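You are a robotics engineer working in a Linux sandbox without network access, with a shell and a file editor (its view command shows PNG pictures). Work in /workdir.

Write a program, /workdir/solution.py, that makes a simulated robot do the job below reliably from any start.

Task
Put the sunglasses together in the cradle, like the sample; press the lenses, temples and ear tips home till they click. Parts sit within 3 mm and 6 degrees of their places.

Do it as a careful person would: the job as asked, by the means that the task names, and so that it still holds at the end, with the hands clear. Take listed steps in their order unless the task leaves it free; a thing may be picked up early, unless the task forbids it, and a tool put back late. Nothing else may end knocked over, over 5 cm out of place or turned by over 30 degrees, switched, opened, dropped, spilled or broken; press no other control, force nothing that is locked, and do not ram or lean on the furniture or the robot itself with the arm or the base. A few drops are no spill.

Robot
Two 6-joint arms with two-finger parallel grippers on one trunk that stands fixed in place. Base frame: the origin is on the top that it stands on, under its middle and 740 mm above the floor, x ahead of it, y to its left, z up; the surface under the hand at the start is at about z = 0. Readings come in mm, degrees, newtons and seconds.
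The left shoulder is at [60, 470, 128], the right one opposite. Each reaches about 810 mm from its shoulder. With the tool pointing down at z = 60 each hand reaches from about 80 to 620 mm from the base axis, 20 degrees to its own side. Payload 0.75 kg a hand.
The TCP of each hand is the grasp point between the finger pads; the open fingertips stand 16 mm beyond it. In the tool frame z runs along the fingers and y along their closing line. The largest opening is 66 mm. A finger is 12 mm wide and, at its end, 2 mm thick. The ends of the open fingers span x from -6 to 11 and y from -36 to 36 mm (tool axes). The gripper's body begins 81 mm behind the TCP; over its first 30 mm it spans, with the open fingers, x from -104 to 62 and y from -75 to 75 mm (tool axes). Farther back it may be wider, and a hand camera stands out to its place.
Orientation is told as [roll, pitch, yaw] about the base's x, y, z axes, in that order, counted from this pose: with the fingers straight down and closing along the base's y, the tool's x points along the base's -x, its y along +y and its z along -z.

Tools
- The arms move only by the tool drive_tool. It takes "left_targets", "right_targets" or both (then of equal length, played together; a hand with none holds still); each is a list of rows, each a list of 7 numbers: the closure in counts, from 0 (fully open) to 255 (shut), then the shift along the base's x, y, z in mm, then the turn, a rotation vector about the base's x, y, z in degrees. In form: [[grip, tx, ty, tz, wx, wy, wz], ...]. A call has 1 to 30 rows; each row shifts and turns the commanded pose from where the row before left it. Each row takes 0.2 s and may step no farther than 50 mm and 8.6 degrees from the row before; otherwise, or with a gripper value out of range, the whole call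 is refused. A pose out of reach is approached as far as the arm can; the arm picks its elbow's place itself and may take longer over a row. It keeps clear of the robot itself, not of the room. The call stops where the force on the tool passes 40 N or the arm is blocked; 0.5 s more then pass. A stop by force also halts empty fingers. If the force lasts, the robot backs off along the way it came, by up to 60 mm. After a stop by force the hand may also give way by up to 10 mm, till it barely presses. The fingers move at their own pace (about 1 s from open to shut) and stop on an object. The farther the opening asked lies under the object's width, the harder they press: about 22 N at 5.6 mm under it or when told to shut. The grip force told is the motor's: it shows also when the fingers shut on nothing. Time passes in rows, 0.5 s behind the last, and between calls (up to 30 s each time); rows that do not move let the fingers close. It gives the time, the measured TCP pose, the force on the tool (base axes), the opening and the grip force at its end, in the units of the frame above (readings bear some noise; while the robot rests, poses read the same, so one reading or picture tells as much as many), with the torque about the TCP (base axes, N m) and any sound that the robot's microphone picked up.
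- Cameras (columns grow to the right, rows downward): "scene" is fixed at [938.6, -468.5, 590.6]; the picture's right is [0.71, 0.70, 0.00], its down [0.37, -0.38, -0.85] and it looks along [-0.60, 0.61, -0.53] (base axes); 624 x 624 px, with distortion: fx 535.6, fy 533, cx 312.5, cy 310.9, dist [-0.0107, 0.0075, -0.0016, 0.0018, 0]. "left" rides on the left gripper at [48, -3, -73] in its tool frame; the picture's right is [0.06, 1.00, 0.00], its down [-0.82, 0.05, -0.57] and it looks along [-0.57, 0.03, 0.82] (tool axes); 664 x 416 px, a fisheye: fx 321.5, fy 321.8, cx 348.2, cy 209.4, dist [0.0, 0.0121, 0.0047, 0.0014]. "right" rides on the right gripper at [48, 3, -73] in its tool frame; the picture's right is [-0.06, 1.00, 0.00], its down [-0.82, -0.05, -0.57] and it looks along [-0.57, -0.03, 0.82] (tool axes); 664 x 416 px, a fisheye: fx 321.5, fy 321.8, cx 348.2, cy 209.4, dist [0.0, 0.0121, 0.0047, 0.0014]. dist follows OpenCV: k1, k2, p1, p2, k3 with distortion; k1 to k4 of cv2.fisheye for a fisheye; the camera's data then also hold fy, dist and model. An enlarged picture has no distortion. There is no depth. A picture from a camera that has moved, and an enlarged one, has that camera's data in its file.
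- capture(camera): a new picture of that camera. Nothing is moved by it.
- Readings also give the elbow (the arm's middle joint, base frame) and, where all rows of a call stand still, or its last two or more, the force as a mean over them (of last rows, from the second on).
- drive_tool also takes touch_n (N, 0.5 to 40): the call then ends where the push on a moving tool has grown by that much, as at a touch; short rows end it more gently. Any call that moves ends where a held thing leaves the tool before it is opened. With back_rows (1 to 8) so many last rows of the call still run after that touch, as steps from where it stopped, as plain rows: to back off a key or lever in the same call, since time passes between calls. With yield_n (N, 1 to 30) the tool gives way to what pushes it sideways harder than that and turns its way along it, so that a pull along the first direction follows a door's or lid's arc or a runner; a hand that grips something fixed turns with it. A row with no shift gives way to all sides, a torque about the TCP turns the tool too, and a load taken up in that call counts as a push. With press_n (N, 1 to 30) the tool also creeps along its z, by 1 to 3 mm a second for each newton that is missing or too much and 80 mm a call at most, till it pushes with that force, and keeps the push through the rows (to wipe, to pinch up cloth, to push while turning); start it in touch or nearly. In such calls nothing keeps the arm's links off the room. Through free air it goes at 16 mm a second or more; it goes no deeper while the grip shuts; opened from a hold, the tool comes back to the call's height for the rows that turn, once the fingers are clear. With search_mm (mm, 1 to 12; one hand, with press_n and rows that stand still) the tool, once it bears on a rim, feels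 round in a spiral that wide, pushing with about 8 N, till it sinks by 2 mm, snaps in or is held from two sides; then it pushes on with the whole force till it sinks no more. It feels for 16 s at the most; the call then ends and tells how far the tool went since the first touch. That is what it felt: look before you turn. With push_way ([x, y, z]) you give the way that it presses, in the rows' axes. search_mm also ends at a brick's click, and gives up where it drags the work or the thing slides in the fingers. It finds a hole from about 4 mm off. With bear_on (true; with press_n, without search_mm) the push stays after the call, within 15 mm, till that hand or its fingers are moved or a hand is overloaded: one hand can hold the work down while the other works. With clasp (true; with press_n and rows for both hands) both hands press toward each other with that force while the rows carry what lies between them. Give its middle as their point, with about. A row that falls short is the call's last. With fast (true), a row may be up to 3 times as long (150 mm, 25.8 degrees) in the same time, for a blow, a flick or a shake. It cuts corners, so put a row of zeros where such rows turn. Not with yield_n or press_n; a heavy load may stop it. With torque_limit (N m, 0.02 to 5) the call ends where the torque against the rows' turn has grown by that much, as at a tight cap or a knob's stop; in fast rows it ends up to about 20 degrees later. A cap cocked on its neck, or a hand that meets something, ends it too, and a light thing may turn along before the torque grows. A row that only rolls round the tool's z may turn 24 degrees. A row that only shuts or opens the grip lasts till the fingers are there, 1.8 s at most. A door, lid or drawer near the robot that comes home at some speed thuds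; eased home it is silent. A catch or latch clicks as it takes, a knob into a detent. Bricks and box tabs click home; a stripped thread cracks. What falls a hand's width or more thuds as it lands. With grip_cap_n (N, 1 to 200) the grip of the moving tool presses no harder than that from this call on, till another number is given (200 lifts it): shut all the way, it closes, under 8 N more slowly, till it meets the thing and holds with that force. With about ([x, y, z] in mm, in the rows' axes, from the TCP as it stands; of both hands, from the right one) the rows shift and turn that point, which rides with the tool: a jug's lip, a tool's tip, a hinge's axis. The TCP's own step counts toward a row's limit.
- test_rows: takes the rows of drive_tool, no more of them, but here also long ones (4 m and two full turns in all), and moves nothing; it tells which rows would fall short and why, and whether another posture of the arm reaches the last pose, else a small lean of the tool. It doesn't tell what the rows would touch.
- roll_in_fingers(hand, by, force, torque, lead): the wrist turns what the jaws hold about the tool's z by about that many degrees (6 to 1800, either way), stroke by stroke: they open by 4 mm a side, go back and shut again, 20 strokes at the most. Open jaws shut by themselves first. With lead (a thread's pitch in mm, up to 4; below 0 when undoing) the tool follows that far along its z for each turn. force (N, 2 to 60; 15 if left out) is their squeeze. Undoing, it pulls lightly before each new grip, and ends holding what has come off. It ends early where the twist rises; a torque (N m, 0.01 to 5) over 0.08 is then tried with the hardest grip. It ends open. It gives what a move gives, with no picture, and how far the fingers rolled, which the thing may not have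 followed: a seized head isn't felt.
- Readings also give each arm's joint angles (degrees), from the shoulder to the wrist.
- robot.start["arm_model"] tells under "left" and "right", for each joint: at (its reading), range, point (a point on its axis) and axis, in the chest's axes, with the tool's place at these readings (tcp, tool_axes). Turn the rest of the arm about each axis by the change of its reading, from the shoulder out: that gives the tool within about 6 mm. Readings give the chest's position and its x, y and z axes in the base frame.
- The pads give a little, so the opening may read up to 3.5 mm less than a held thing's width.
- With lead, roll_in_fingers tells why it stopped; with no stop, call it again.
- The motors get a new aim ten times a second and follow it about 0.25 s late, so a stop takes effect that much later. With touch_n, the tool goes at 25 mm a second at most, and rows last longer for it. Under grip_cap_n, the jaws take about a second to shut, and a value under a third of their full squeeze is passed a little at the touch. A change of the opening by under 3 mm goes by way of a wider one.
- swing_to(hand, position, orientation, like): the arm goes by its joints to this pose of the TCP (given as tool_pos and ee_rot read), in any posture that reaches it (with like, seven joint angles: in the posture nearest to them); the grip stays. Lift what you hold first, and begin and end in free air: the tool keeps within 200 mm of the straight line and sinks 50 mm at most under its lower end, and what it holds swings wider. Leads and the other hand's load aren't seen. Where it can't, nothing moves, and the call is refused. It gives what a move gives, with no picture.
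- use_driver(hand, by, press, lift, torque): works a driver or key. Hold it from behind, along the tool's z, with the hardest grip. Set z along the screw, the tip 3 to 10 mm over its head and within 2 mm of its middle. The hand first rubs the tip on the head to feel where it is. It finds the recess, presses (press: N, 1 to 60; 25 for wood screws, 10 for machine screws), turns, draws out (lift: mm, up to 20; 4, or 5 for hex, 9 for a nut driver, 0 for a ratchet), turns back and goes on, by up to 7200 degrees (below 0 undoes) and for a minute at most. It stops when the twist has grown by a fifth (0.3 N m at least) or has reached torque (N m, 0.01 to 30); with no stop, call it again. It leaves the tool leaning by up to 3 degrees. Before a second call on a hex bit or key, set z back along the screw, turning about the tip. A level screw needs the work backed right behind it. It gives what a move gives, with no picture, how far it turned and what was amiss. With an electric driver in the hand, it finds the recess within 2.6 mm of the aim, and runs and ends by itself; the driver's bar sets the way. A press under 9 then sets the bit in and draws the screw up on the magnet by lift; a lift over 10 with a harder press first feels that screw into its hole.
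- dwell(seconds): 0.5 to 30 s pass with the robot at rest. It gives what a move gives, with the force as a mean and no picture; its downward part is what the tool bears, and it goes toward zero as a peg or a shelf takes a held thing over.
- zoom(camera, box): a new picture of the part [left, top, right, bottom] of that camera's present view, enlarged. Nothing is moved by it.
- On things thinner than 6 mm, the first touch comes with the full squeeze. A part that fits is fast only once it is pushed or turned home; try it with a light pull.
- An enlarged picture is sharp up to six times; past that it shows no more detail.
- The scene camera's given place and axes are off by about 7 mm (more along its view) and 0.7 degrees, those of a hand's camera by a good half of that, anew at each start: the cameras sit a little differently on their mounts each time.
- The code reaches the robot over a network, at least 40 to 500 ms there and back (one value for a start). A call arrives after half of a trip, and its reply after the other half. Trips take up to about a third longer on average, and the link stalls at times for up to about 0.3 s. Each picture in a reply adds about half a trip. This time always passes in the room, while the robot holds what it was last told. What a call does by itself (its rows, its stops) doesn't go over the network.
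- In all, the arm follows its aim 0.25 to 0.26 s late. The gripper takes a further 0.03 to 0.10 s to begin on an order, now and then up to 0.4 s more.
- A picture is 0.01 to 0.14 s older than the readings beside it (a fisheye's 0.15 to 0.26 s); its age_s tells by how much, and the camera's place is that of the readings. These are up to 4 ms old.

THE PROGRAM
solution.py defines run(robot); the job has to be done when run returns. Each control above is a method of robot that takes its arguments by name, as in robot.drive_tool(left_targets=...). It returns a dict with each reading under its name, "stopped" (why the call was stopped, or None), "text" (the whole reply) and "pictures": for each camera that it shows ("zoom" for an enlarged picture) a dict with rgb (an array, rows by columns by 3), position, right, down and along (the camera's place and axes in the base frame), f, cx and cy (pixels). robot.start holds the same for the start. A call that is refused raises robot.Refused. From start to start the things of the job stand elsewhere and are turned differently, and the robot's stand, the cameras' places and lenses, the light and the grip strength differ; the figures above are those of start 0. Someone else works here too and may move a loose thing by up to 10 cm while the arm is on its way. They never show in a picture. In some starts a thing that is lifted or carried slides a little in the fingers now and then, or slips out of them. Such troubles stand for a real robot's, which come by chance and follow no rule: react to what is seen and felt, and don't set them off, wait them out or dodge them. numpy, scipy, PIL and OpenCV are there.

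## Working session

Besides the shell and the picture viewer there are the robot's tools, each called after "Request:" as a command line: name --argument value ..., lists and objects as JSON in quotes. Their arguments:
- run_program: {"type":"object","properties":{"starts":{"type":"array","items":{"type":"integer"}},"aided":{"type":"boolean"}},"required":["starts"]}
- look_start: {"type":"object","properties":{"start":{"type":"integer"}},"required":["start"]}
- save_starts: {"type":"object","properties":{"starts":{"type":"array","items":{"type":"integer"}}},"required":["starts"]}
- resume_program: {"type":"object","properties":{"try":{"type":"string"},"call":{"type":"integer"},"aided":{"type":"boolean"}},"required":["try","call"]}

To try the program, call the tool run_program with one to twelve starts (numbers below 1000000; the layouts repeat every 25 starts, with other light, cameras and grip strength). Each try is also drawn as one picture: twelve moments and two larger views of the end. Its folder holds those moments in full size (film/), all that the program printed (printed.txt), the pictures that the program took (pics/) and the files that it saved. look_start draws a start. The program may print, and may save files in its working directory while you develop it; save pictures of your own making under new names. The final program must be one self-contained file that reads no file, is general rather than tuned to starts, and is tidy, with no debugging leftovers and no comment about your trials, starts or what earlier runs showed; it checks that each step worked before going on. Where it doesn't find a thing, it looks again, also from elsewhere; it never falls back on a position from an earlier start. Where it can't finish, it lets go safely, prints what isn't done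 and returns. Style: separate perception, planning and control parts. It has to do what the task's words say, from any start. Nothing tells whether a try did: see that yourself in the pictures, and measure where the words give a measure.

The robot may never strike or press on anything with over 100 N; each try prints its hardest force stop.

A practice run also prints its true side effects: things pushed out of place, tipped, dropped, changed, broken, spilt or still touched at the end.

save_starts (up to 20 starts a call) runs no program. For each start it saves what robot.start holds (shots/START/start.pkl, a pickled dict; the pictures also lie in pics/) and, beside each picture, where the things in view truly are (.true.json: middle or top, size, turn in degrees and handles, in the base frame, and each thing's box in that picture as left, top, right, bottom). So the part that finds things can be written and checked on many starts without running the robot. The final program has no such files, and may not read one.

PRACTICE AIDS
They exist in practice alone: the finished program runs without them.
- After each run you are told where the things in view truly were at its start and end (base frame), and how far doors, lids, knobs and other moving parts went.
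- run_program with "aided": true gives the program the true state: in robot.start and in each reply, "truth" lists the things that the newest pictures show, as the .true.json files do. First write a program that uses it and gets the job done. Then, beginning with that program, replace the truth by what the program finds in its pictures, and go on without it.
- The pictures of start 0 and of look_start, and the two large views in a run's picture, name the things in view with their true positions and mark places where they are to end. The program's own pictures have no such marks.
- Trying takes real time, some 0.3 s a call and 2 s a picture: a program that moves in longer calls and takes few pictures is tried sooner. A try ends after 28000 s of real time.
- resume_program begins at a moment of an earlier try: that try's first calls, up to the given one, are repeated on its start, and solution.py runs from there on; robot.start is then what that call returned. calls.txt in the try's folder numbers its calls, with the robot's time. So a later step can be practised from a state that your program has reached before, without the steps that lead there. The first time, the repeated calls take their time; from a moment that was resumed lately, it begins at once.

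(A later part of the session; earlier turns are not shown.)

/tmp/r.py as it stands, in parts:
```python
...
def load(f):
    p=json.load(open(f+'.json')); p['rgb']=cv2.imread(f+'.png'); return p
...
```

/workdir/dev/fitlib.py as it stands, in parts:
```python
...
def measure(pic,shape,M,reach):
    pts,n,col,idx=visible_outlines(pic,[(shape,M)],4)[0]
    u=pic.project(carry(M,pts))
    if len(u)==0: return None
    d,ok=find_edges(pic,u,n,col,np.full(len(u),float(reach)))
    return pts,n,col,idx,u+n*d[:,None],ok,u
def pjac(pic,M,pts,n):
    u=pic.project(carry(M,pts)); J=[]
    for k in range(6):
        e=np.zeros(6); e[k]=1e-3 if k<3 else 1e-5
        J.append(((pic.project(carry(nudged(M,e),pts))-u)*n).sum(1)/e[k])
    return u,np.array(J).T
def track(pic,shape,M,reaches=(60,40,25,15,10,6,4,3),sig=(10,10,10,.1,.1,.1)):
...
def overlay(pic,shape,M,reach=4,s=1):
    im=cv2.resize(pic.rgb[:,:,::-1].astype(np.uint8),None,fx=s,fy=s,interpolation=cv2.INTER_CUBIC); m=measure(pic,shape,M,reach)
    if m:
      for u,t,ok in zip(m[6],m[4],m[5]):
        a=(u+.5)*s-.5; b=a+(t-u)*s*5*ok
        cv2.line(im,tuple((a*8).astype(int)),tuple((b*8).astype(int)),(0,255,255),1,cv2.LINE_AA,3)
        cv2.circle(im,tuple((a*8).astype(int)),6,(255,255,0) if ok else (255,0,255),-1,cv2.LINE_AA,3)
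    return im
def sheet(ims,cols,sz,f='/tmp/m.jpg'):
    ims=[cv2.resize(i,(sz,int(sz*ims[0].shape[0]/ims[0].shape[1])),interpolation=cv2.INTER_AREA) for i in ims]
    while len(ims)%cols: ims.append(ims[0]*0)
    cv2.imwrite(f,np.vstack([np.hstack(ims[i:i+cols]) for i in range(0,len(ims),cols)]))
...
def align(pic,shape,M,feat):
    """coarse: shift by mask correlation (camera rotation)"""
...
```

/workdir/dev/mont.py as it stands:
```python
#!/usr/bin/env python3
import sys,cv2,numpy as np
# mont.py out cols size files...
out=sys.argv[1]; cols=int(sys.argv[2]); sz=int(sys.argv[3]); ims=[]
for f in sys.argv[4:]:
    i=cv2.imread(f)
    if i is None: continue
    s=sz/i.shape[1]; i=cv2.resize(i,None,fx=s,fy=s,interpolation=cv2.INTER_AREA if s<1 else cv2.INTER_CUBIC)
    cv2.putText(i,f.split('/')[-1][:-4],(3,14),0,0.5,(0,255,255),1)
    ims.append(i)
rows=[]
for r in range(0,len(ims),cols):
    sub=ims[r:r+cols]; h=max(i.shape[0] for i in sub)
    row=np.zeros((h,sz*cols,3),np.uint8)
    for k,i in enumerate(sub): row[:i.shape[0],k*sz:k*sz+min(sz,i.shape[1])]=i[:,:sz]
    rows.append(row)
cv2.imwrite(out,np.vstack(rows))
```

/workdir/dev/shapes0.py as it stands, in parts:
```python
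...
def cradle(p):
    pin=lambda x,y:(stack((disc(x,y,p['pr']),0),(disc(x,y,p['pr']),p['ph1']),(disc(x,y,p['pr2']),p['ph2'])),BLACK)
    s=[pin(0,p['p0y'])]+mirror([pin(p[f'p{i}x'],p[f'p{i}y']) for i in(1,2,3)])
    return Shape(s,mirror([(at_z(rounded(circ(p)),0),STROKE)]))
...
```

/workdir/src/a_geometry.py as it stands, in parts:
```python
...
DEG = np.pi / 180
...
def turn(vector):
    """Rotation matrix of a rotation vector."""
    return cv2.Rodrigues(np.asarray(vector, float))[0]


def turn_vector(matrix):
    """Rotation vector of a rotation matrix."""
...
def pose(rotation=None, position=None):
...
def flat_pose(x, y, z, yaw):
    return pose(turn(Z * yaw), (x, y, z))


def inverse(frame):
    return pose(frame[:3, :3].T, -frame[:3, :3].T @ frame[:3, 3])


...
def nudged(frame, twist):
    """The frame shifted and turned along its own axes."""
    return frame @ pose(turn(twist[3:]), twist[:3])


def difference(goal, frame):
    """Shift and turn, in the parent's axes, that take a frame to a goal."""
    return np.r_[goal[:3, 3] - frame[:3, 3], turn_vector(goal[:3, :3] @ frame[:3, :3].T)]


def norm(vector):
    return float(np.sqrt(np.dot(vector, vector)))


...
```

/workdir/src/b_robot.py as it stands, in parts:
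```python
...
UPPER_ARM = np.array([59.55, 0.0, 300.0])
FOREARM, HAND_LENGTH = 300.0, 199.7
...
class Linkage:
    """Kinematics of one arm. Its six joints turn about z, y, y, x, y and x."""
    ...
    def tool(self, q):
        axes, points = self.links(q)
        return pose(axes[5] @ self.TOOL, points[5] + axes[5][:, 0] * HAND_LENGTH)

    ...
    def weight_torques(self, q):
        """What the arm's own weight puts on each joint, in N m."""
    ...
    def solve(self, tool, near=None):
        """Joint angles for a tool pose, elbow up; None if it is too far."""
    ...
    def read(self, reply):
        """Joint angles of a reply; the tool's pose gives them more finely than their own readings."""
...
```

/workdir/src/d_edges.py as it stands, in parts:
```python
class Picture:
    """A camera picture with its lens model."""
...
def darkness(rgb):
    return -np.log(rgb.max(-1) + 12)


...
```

View /tmp/m.jpg

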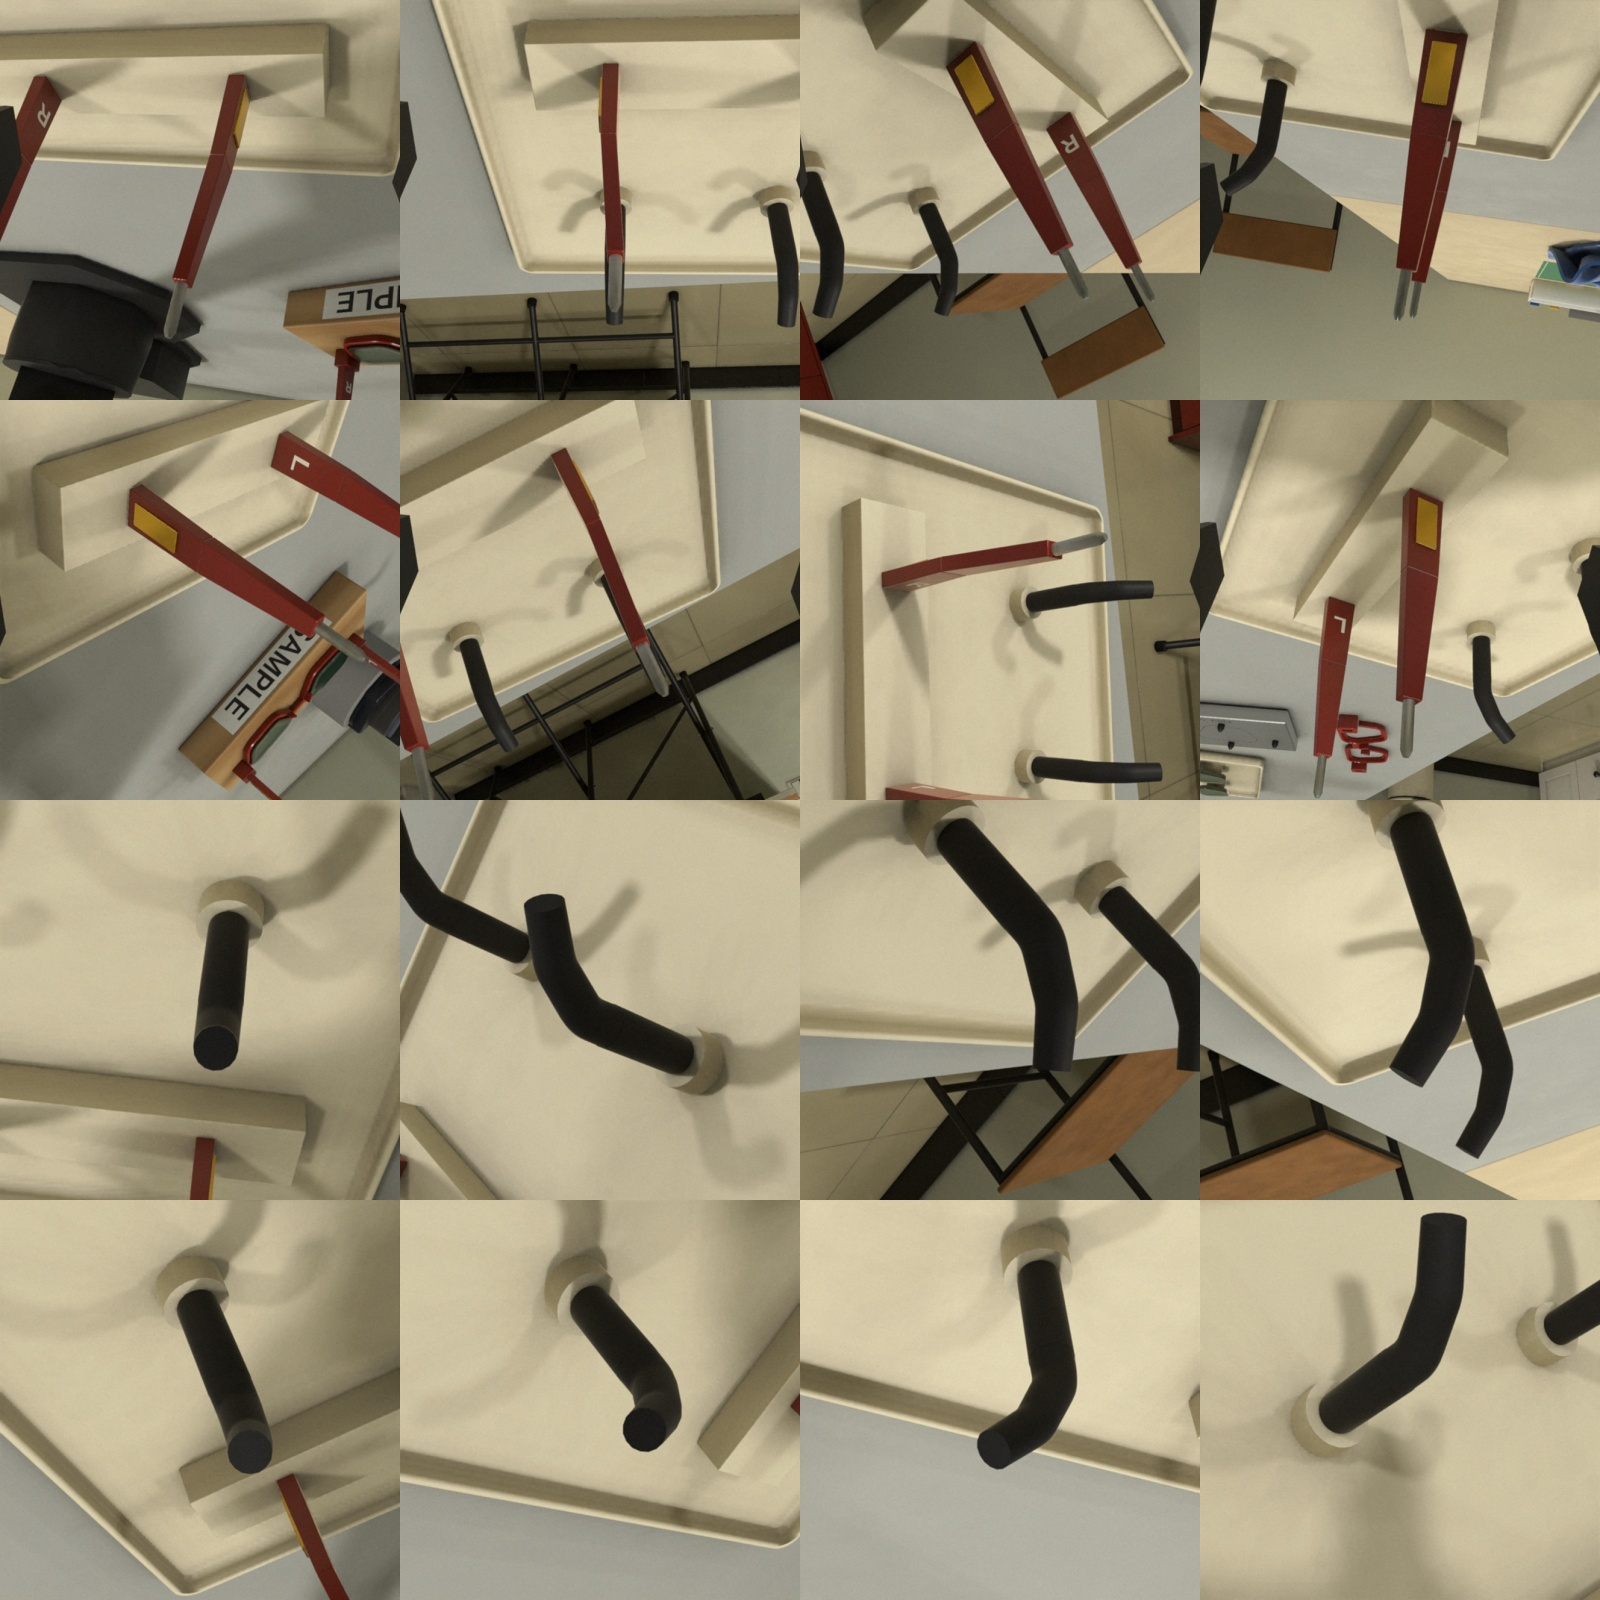

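View /workdir/start0/pics/000_scene.png

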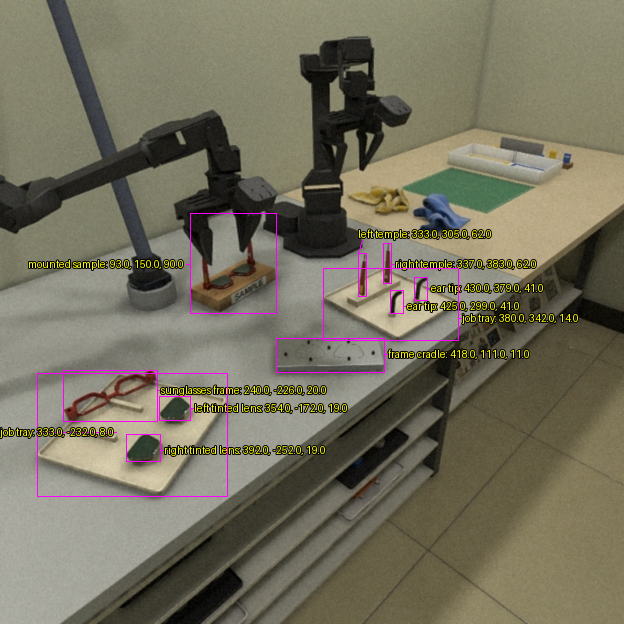

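```bash
cd /workdir && cat > /tmp/c1.py <<'E'
exec(open('/workdir/dev/fitlib.py').read())
p=pickle.load(open('/workdir/dev/p1.pkl','rb'))
blob=lambda rgb:cv2.morphologyEx(darkness(rgb),cv2.MORPH_TOPHAT,np.ones((31,31)))
sh=cradle(p); out={}
for s,XC in ((19,flat_pose(277,-45,12,-163*DEG)),(6,flat_pose(191,71,12,76*DEG)),(4,flat_pose(301,16,12,24*DEG))):
    L=pickle.load(open(f'/workdir/runs/008_start{s}/log.pkl','rb')); ims=[]
    for i,d in enumerate(L['pics']):
        if d['name']!='frame cradle': continue
        pic=Picture(d); best=None
        for X0 in [XC]+([flat_pose(369,-55,12,10*DEG)] if s==4 else []):
            M=align(pic,sh,inverse(pic.told_pose)@X0,blob)
            try: M,a,b=track(pic,sh,M,(20,15,10,6,4,3))
            except Exception as e: a,b=0,9
            if best is None or a>best[1]: best=(M,a,b,X0)
        M,a,b,X0=best; out[s,i]=best
        e=difference(X0@inverse(M),pic.told_pose)
        print(s,i,d['h'],round(a,2),round(b,2),e[:3],e[3:]/DEG, X0[0,3])
        ims.append(overlay(pic,sh,M))
    sheet(ims[:40:4],5,330,f'/tmp/m{s}.jpg')
pickle.dump(out,open('/tmp/cr.pkl','wb'))
E
python3 /tmp/c1.py 2>&1 | grep -v Warn | awk 'NR%3==0'; python3 dev/mont.py /tmp/m.jpg 1 1650 /tmp/m19.jpg /tmp/m6.jpg /tmp/m4.jpg
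```

```text
19 17 left 1.0 0.18 [ 4.82 -7.39 -9.16] [ 0.84 -2.48 -0.65] 277.0
19 20 left 1.0 0.17 [  5.18  -2.89 -11.15] [ 1.11 -2.58 -0.65] 277.0
19 23 left 1.0 0.17 [  3.31   1.48 -10.96] [ 1.13 -2.43 -0.87] 277.0
19 26 left 1.0 0.15 [ -3.84   1.55 -12.66] [ 1.46 -1.53 -0.86] 277.0
19 29 left 0.98 0.17 [ -4.38  -4.59 -15.13] [ 2.05 -1.35 -2.1 ] 277.0
19 32 left 0.97 0.14 [  2.32 -10.04  -9.17] [ 1.4  -1.91 -1.63] 277.0
19 56 right 1.0 0.14 [-0.13  8.4   2.41] [-3.21 -2.66  3.46] 277.0
19 59 right 1.0 0.13 [ 2.52  5.76 -0.23] [-2.56 -1.62  3.31] 277.0
19 62 right 0.95 0.13 [ 4.02  1.1  -0.67] [-2.05 -1.78  3.77] 277.0
19 65 right 1.0 0.15 [ 1.61  4.26 -3.18] [-2.   -1.67  3.63] 277.0
19 68 right 0.99 0.13 [ 4.01  1.18 -1.15] [-2.03 -1.71  3.79] 277.0
19 71 right 0.99 0.14 [ 2.17  4.33 -1.58] [-2.64 -1.9   3.78] 277.0
19 74 right 1.0 0.15 [ 2.37 -0.21 -1.36] [-1.53 -2.1   3.43] 277.0
6 16 left 1.0 0.11 [-3.3   0.77 -4.13] [ 1.1  -0.29 -1.77] 191.0
6 19 left 0.95 0.1 [-1.05 -0.13 -2.59] [ 1.35 -1.6  -0.68] 191.0
6 22 left 0.95 0.12 [ 0.82 -2.08 -2.46] [ 0.56 -0.92 -0.88] 191.0
6 25 left 0.98 0.12 [-0.35 -3.64 -3.11] [ 0.6  -1.27 -1.31] 191.0
6 28 left 1.0 0.13 [-0.07 -0.29 -3.26] [ 1.19 -0.94 -1.35] 191.0
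6 31 left 1.0 0.11 [-1.34 -4.22 -3.08] [ 0.66 -1.28 -1.61] 191.0
6 34 left 1.0 0.13 [-0.57 -0.17 -2.98] [ 1.44 -1.16 -1.01] 191.0
6 47 right 0.99 0.16 [-5.28  2.81 -2.19] [ 2.24  1.18 -4.11] 191.0
6 50 right 1.0 0.15 [-4.22  4.66  0.29] [ 2.17  1.99 -3.22] 191.0
6 53 right 1.0 0.16 [-6.24  4.2  -2.63] [ 2.3   1.92 -2.26] 191.0
6 56 right 0.96 0.18 [-6.5   2.13 -3.49] [ 2.63  1.51 -2.54] 191.0
6 59 right 1.0 0.16 [-5.68  0.77 -3.32] [ 2.81  1.59 -3.14] 191.0
6 62 right 1.0 0.18 [-7.44  1.3  -5.74] [ 2.94  1.75 -2.66] 191.0
4 15 left 1.0 0.13 [ 5.02 -1.74 -6.66] [ 4.15 -0.65 -5.12] 301.0
4 18 left 0.15 0.67 [-14.18   4.71 -21.28] [ -6.91 -26.35   6.26] 369.0
4 21 left 0.14 0.83 [-5.37  2.25  1.79] [11.17 -4.52  7.16] 301.0
4 24 left 1.0 0.13 [ 9.33 -0.83  0.24] [ 4.59 -1.99 -1.86] 301.0
4 27 left 0.99 0.14 [ 7.25 -2.9  -5.47] [ 4.64 -1.52 -4.9 ] 301.0
4 30 left 0.06 0.88 [ -6.48  60.18 -20.31] [-1.06  6.61 -6.24] 301.0
4 33 left 0.66 0.12 [ 8.79 -0.3   1.16] [ 4.81 -1.65 -2.1 ] 369.0
4 52 right 0.62 0.11 [-9.34 -0.4  -4.86] [ 0.02 -2.46  5.06] 369.0
4 55 right 0.97 0.23 [ 0.48  1.2  -7.44] [-0.13 -3.89  4.69] 369.0
4 58 right 0.16 0.41 [ 18.58 -31.05 -31.93] [ 10.96 -10.97  -0.77] 369.0
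4 61 right 1.0 0.09 [-35.63  26.86  -9.19] [-0.88 -5.24 18.63] 301.0
4 64 right 0.09 0.63 [-14.29   8.14  -4.38] [ 8.11  3.06 -2.21] 301.0
4 67 right 0.06 0.83 [ 6.6  -2.7  -6.14] [-20.66  11.67  -4.25] 301.0
4 70 right 0.06 0.24 [  4.4  -11.57  -7.76] [-7.1  -0.33 -5.94] 369.0
```

View /tmp/m.jpg

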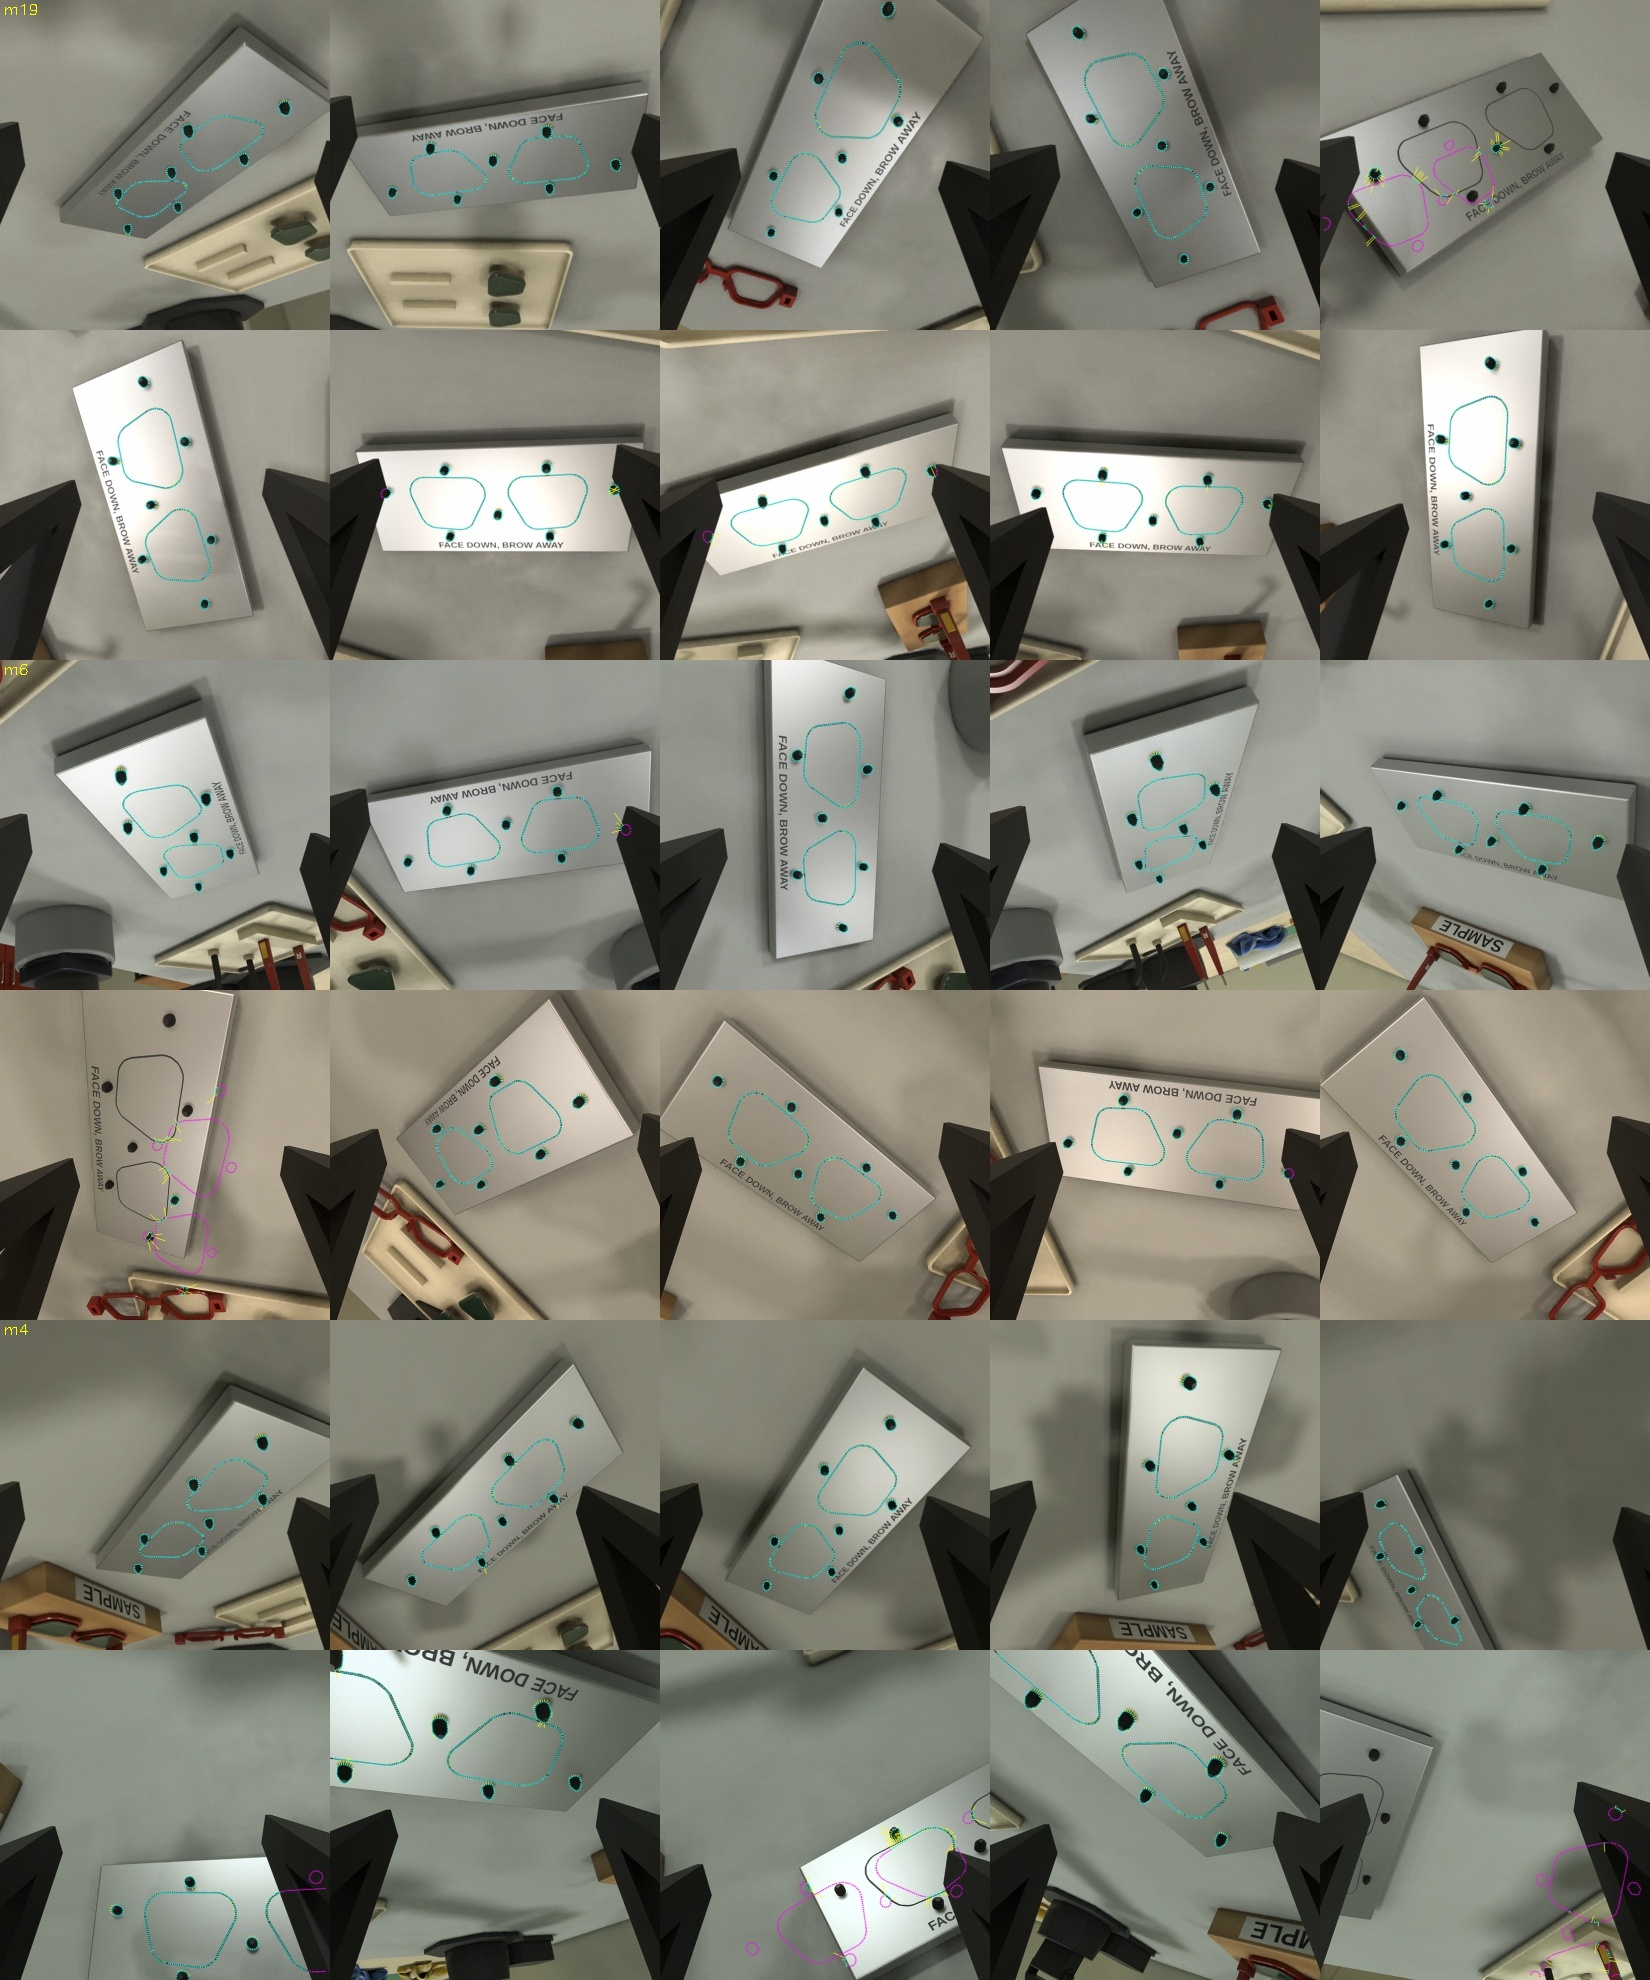

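```bash
cd /workdir && cat > /tmp/c2.py <<'E'
exec(open('/workdir/dev/fitlib.py').read()); exec(open('/workdir/src/b_robot.py').read())
from scipy.optimize import least_squares
p=pickle.load(open('/workdir/dev/p1.pkl','rb')); sh=cradle(p)
out=pickle.load(open('/tmp/cr.pkl','rb')); D={}
for s in (19,6,4):
    L=pickle.load(open(f'/workdir/runs/008_start{s}/log.pkl','rb'))
    for i,d in enumerate(L['pics']):
        if (s,i) not in out or out[s,i][1]<.8: continue
        if s==4 and i>31: continue
        M=out[s,i][0]; pic=Picture(d)
        e=difference(out[s,i][3]@inverse(M),pic.told_pose)
        if norm(e[:3])>25: continue
        pts,n,col,idx,t,ok,_=measure(pic,sh,M,3); u,J=pjac(pic,M,pts,n); r=((t-u)*n).sum(1); w=ok/(1+r**2)**2
        J=np.c_[J,(u-pic.centre)*n]
        H=J.T@(J*w[:,None]); g=J.T@(w*r); R=np.linalg.cholesky(H).T
        mv=L['moves'][d['h']]; c=d['call']-1
        # direction of last motion per joint
        Q=np.vstack([m[0] for m in mv[:c+1]]); dq=np.diff(Q,axis=0); sg=np.array([np.sign(dq[np.where(abs(dq[:,j])>1e-3)[0][-1],j]) for j in range(6)])
        D.setdefault((s,d['h']),[]).append(dict(q=d['q'],M=M,R=R,b=np.linalg.solve(R.T,g),sg=sg,told=pic.told_pose,L=Linkage(L['start'],d['h']),X=out[s,i][3],aim=Q[-1],i=i))
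pickle.dump({k:[{**x,'L':x['L'].__dict__} for x in v] for k,v in D.items()},open('/tmp/cr2.pkl','wb'))
E
python3 /tmp/c2.py; cat > /tmp/c3.py <<'E'
exec(open('/workdir/dev/fitlib.py').read()); exec(open('/workdir/src/b_robot.py').read())
from scipy.optimize import least_squares
D=pickle.load(open('/tmp/cr2.pkl','rb'))
for v in D.values():
    for x in v: l=Linkage.__new__(Linkage); l.__dict__=x['L']; x['L']=l; x['tau']=l.weight_torques(x['q']); x['cam']=inverse(l.tool(x['q']))@x['told']
G=dict(X=np.r_[.4,.4,.3,.01*DEG,.01*DEG,.3*DEG],dq=np.full(6,3*DEG),cam=np.r_[4,4,4,np.full(3,DEG)],f=np.array([.02]),asp=np.array([.005]),comp=np.array([1e-9,1,1,5,5,5])*DEG,bl=np.full(6,.5*DEG),blt=np.full(6,.5*DEG),base=np.r_[3,3,3,DEG,DEG,1e-9],len=np.full(3,2.),mis=np.full(8,.5*DEG))
def fit(v,use,show=False):
    sig=np.concatenate([G[k] for k in use]); idx=np.cumsum([0]+[len(G[k]) for k in use])
    def un(x):
        P={k:G[k]*0 for k in G}; P.update({k:(x*sig)[a:b] for k,a,b in zip(use,idx,idx[1:])}); return P
    def errs(x):
        P=un(x); E=[]
        for d in v:
            q=d['q']+P['dq']+P['comp']*d['tau']+P['bl']*d['sg']+P['blt']*np.tanh(d['tau']/.03); l=d['L']; a=q-l.STRAIGHT_AHEAD; m=P['mis']
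            T=nudged(pose(None,l.shoulder),P['base'])@pose(turn(Z*a[0])@turn(X*m[0])@turn(Y*a[1]))@pose(turn([m[1],0,m[2]])@turn(Y*a[2]),UPPER_ARM+Z*P['len'][0])@pose(turn(Z*m[3]))@pose(turn(X*a[3])@turn(Z*m[4])@turn(Y*a[4])@turn(Z*m[5])@turn(X*a[5]),X*(300+P['len'][1]))@pose(l.TOOL,X*HAND_LENGTH)
            M=inverse(nudged(T@v[0]['cam'],P['cam']))@nudged(d['X'],P['X'])
            dM=inverse(d['M'])@M; e=np.r_[dM[:3,3],turn_vector(dM[:3,:3])]
            R=d['R']; e0=np.linalg.solve(R[:6,:6],d['b'][:6]-R[:6,6:]@(P['f']+P['asp']*[1,-1])); E.append(e-e0)
        return np.array(E)
    W=np.r_[np.full(3,1/.2),np.full(3,1/(.08*DEG))]
    r=least_squares(lambda x:np.r_[(errs(x)*W).ravel(),x],np.zeros(len(sig)),method='lm',max_nfev=6*len(sig))
    E=errs(r.x); print('   rms',E[:,:3].std(0),E[:,3:].std(0)/DEG,use[4:])
    if show:
        P=un(r.x)
        for k in use: print('      ',k,P[k]/np.where((G[k]<.1)&(k not in('f','asp')),DEG,1 if k not in('f','asp') else .01))
    return E
if __name__=='__main__':
  for k,v in D.items():
    print(k,len(v)); B=['X','dq','cam','f']
    fit(v,B); fit(v,B+['comp']); fit(v,B+['comp','blt']);fit(v,B+['comp','base','len','mis']); fit(v,B+['comp','bl'],True); fit(v,list(G))
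E
time python3 /tmp/c3.py
```

```text
(19, 'left') 19
   rms [0.19 0.14 0.22] [0.22 0.13 0.06] []
   rms [0.19 0.12 0.22] [0.22 0.13 0.05] ['comp']
   rms [0.19 0.09 0.22] [0.21 0.13 0.05] ['comp', 'blt']
   rms [0.15 0.11 0.18] [0.22 0.11 0.04] ['comp', 'base', 'len', 'mis']
   rms [0.17 0.13 0.26] [0.21 0.13 0.05] ['comp', 'bl']
       X [ 0.17 -1.57 -0.21  0.   -0.    0.07]
       dq [-0.8   0.78 -0.71  2.29  0.21  0.11]
       cam [-1.81  3.05  8.9  -0.34  0.08  0.19]
       f [0.03]
       comp [ 0.   -0.01  0.04 -0.06  0.16  1.  ]
       bl [ 0.01  0.01  0.02 -0.    0.01 -0.  ]
   rms [0.13 0.14 0.19] [0.2  0.1  0.04] ['asp', 'comp', 'bl', 'blt', 'base', 'len', 'mis']
(19, 'right') 20
   rms [0.23 0.21 0.22] [0.23 0.14 0.07] []
   rms [0.25 0.19 0.22] [0.19 0.15 0.07] ['comp']
   rms [0.24 0.19 0.22] [0.19 0.16 0.07] ['comp', 'blt']
   rms [0.22 0.17 0.19] [0.19 0.09 0.05] ['comp', 'base', 'len', 'mis']
   rms [0.21 0.21 0.21] [0.19 0.15 0.06] ['comp', 'bl']
       X [ 0.59  0.67  0.06 -0.01 -0.01  0.2 ]
       dq [ 0.8   0.69 -0.14 -2.59  0.58 -2.22]
       cam [-0.05 -1.   -0.64  0.    0.46  0.03]
       f [0.06]
       comp [ 0.   -0.01 -0.09  0.24  0.09  2.66]
       bl [-0.02  0.01  0.02 -0.    0.   -0.01]
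   rms [0.16 0.17 0.17] [0.17 0.08 0.04] ['asp', 'comp', 'bl', 'blt', 'base', 'len', 'mis']
(6, 'left') 20
   rms [0.35 0.24 0.29] [0.21 0.1  0.06] []
   rms [0.25 0.26 0.22] [0.19 0.13 0.05] ['comp']
   rms [0.25 0.25 0.23] [0.19 0.12 0.06] ['comp', 'blt']
   rms [0.16 0.17 0.17] [0.18 0.11 0.05] ['comp', 'base', 'len', 'mis']
   rms [0.23 0.25 0.22] [0.19 0.13 0.05] ['comp', 'bl']
       X [ 0.1  -0.    1.16 -0.01 -0.02 -0.22]
       dq [-0.7   0.42 -0.22  1.69  0.93  0.21]
       cam [-1.21 -2.62  4.23  0.04 -0.31 -0.11]
       f [-0.34]
       comp [ 0.   -0.02 -0.11  0.25  0.26  1.7 ]
       bl [ 0.   -0.02 -0.02  0.   -0.03 -0.03]
   rms [0.16 0.18 0.13] [0.15 0.1  0.05] ['asp', 'comp', 'bl', 'blt', 'base', 'len', 'mis']
(6, 'right') 18
   rms [0.29 0.34 0.3 ] [0.15 0.12 0.05] []
   rms [0.29 0.3  0.32] [0.15 0.11 0.05] ['comp']
   rms [0.28 0.3  0.32] [0.15 0.11 0.05] ['comp', 'blt']
   rms [0.11 0.15 0.14] [0.1  0.1  0.04] ['comp', 'base', 'len', 'mis']
   rms [0.29 0.31 0.32] [0.14 0.1  0.06] ['comp', 'bl']
       X [ 2.15 -0.13  0.38  0.02  0.01  0.79]
       dq [-0.13 -0.28 -0.28  2.4  -2.66  1.42]
       cam [-0.43 -0.03  1.38  0.03 -0.28  0.02]
       f [-0.55]
       comp [ 0.    0.01  0.21  0.24 -0.11  0.31]
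       bl [ 0.01 -0.02 -0.    0.03 -0.   -0.01]
   rms [0.1  0.15 0.12] [0.09 0.09 0.03] ['asp', 'comp', 'bl', 'blt', 'base', 'len', 'mis']
(4, 'left') 11
   rms [0.55 0.46 0.56] [0.11 0.19 0.13] []
   rms [0.4  0.32 0.22] [0.19 0.17 0.14] ['comp']
   rms [0.36 0.33 0.18] [0.19 0.16 0.13] ['comp', 'blt']
   rms [0.17 0.11 0.1 ] [0.08 0.05 0.08] ['comp', 'base', 'len', 'mis']
   rms [0.34 0.3  0.22] [0.19 0.19 0.13] ['comp', 'bl']
       X [-0.48  2.91 -0.83 -0.02  0.   -0.07]
       dq [-0.51  1.77 -1.86  4.37  2.52  2.08]
       cam [ 2.1  -2.   -2.4  -0.18  0.01  0.16]
       f [1.04]
       comp [ 0.   -0.05  0.2   0.03  0.7   1.42]
       bl [ 0.01  0.03  0.04 -0.01  0.01  0.  ]
   rms [0.12 0.12 0.11] [0.07 0.05 0.07] ['asp', 'comp', 'bl', 'blt', 'base', 'len', 'mis']
real	0m20.586s
user	0m20.571s
sys	0m0.058s
```

```bash
cd /workdir && cat > /tmp/c4.py <<'E'
__name__='x'
exec(open('/tmp/c3.py').read())
for k,v in D.items():
    print(k,len(v)); B=['X','dq','cam','f']
    fit(v,B+['base']); fit(v,B+['len']); fit(v,B+['mis']); fit(v,B+['base','len','mis'],True)
E
python3 /tmp/c4.py
```

```text
(19, 'left') 19
   rms [0.17 0.12 0.21] [0.23 0.13 0.05] ['base']
   rms [0.19 0.14 0.25] [0.22 0.14 0.05] ['len']
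   rms [0.17 0.13 0.21] [0.22 0.13 0.05] ['mis']
   rms [0.14 0.12 0.16] [0.23 0.11 0.05] ['base', 'len', 'mis']
       X [ 0.02 -0.09  0.02 -0.    0.    0.06]
       dq [-0.88  0.45 -0.23  2.18  0.26  0.09]
       cam [-1.8   3.91  7.49 -0.34  0.07  0.18]
       f [-0.14]
       base [ 2.39 -4.43 -1.63 -0.1  -0.03 -0.  ]
       len [-1.21 -1.47  0.  ]
       mis [ 0.12 -0.03 -0.06  0.15 -0.07  0.07  0.    0.  ]
(19, 'right') 20
   rms [0.24 0.16 0.2 ] [0.22 0.12 0.05] ['base']
   rms [0.23 0.22 0.22] [0.23 0.14 0.07] ['len']
   rms [0.23 0.19 0.25] [0.2  0.11 0.07] ['mis']
   rms [0.23 0.17 0.19] [0.19 0.09 0.05] ['base', 'len', 'mis']
       X [ 0.03  0.04  0.02  0.   -0.    0.03]
       dq [ 0.13 -0.01 -0.43 -2.5   0.62 -2.02]
       cam [-0.1  -0.31 -1.91 -0.05  0.49  0.08]
       f [-0.15]
       base [ 1.01  2.93 -2.2  -0.41  0.1  -0.  ]
       len [-0.88 -1.13  0.  ]
       mis [-0.29 -0.24  0.48  0.25 -0.04  0.25  0.    0.  ]
(6, 'left') 20
   rms [0.24 0.13 0.15] [0.19 0.13 0.07] ['base']
   rms [0.28 0.28 0.25] [0.21 0.11 0.06] ['len']
   rms [0.33 0.19 0.36] [0.19 0.1  0.07] ['mis']
   rms [0.18 0.16 0.19] [0.18 0.11 0.06] ['base', 'len', 'mis']
       X [ 0.05 -0.01  0.04  0.   -0.   -0.13]
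       dq [-0.57 -0.1  -0.6   1.78  1.03  0.47]
       cam [-1.12 -0.86  1.6   0.09 -0.26 -0.05]
       f [-0.36]
       base [-1.15 -2.63 -3.66  0.07  0.28  0.  ]
       len [-1.43 -0.67  0.  ]
       mis [-0.02 -0.01  0.24 -0.1   0.12  0.03  0.    0.  ]
(6, 'right') 18
   rms [0.17 0.19 0.18] [0.11 0.1  0.06] ['base']
   rms [0.25 0.28 0.3 ] [0.14 0.12 0.06] ['len']
   rms [0.24 0.27 0.27] [0.11 0.11 0.05] ['mis']
   rms [0.14 0.15 0.14] [0.11 0.1  0.05] ['base', 'len', 'mis']
       X [ 0.01 -0.04  0.03  0.    0.    0.22]
       dq [-0.22 -0.21  0.4   2.58 -2.49  1.72]
       cam [-0.46  1.56 -2.44  0.04 -0.21  0.11]
       f [-0.13]
       base [-2.35  0.02 -3.24 -0.22 -0.41  0.  ]
       len [-1.83 -1.09  0.  ]
       mis [ 0.02  0.06 -0.18 -0.    0.    0.03  0.    0.  ]
(4, 'left') 11
   rms [0.3  0.24 0.16] [0.09 0.06 0.11] ['base']
   rms [0.43 0.38 0.34] [0.13 0.19 0.14] ['len']
   rms [0.32 0.38 0.37] [0.09 0.16 0.08] ['mis']
   rms [0.18 0.12 0.11] [0.08 0.06 0.08] ['base', 'len', 'mis']
       X [-0.36  0.1   0.01 -0.   -0.    0.02]
       dq [-0.91 -0.43  0.28  4.17  2.53  1.76]
       cam [ 0.81 -1.89 -1.54 -0.21  0.12  0.27]
       f [0.25]
       base [ 7.5  -5.38 -1.24  0.84  0.35 -0.  ]
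       len [ 1.24 -0.11  0.  ]
       mis [ 0.31 -0.24 -0.07  0.28 -0.12 -0.07  0.    0.  ]
```

```bash
cd /workdir
python3 - <<'E'
import pickle,cv2,numpy as np
L=pickle.load(open('runs/005_start19/log.pkl','rb'))
print([(i,d['name']) for i,d in enumerate(L)])
a=[d for d in L if d['name'] in('rim','lens')]
M=pickle.load(open(f'runs/008_start6/log.pkl','rb'))['pics']
b=[d for d in M if d['name'] in('sunglasses frame',)][:2]+[d for d in M if d['name'] in('mounted sample',)][:2]+[d for d in M if d['name'] in('finger',)][:3]
ims=[cv2.resize(p['rgb'][:,:,::-1],(480,480),interpolation=cv2.INTER_AREA) for p in a[:9]+b]
while len(ims)%4: ims.append(ims[0]*0)
cv2.imwrite('/tmp/m.jpg',np.vstack([np.hstack(ims[i:i+4]) for i in range(0,len(ims),4)]))
E
```

```text
[(0, 'cradle'), (1, 'cradle'), (2, 'cradle'), (3, 'cradle'), (4, 'frame'), (5, 'frame'), (6, 'frame'), (7, 'frame'), (8, 'frame'), (9, 'rim'), (10, 'socket'), (11, 'rim'), (12, 'socket'), (13, 'rim'), (14, 'socket'), (15, 'lens'), (16, 'lens'), (17, 'lens'), (18, 'lens'), (19, 'lens'), (20, 'lens'), (21, 'ltray'), (22, 'temple'), (23, 'templetop'), (24, 'temple'), (25, 'templetop'), (26, 'tip'), (27, 'tip'), (28, 'ttray'), (29, 'fingers'), (30, 'own0'), (31, 'fingers'), (32, 'own128'), (33, 'fingers'), (34, 'own255'), (35, 'hand'), (36, 'fingers')]
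```

View /tmp/m.jpg

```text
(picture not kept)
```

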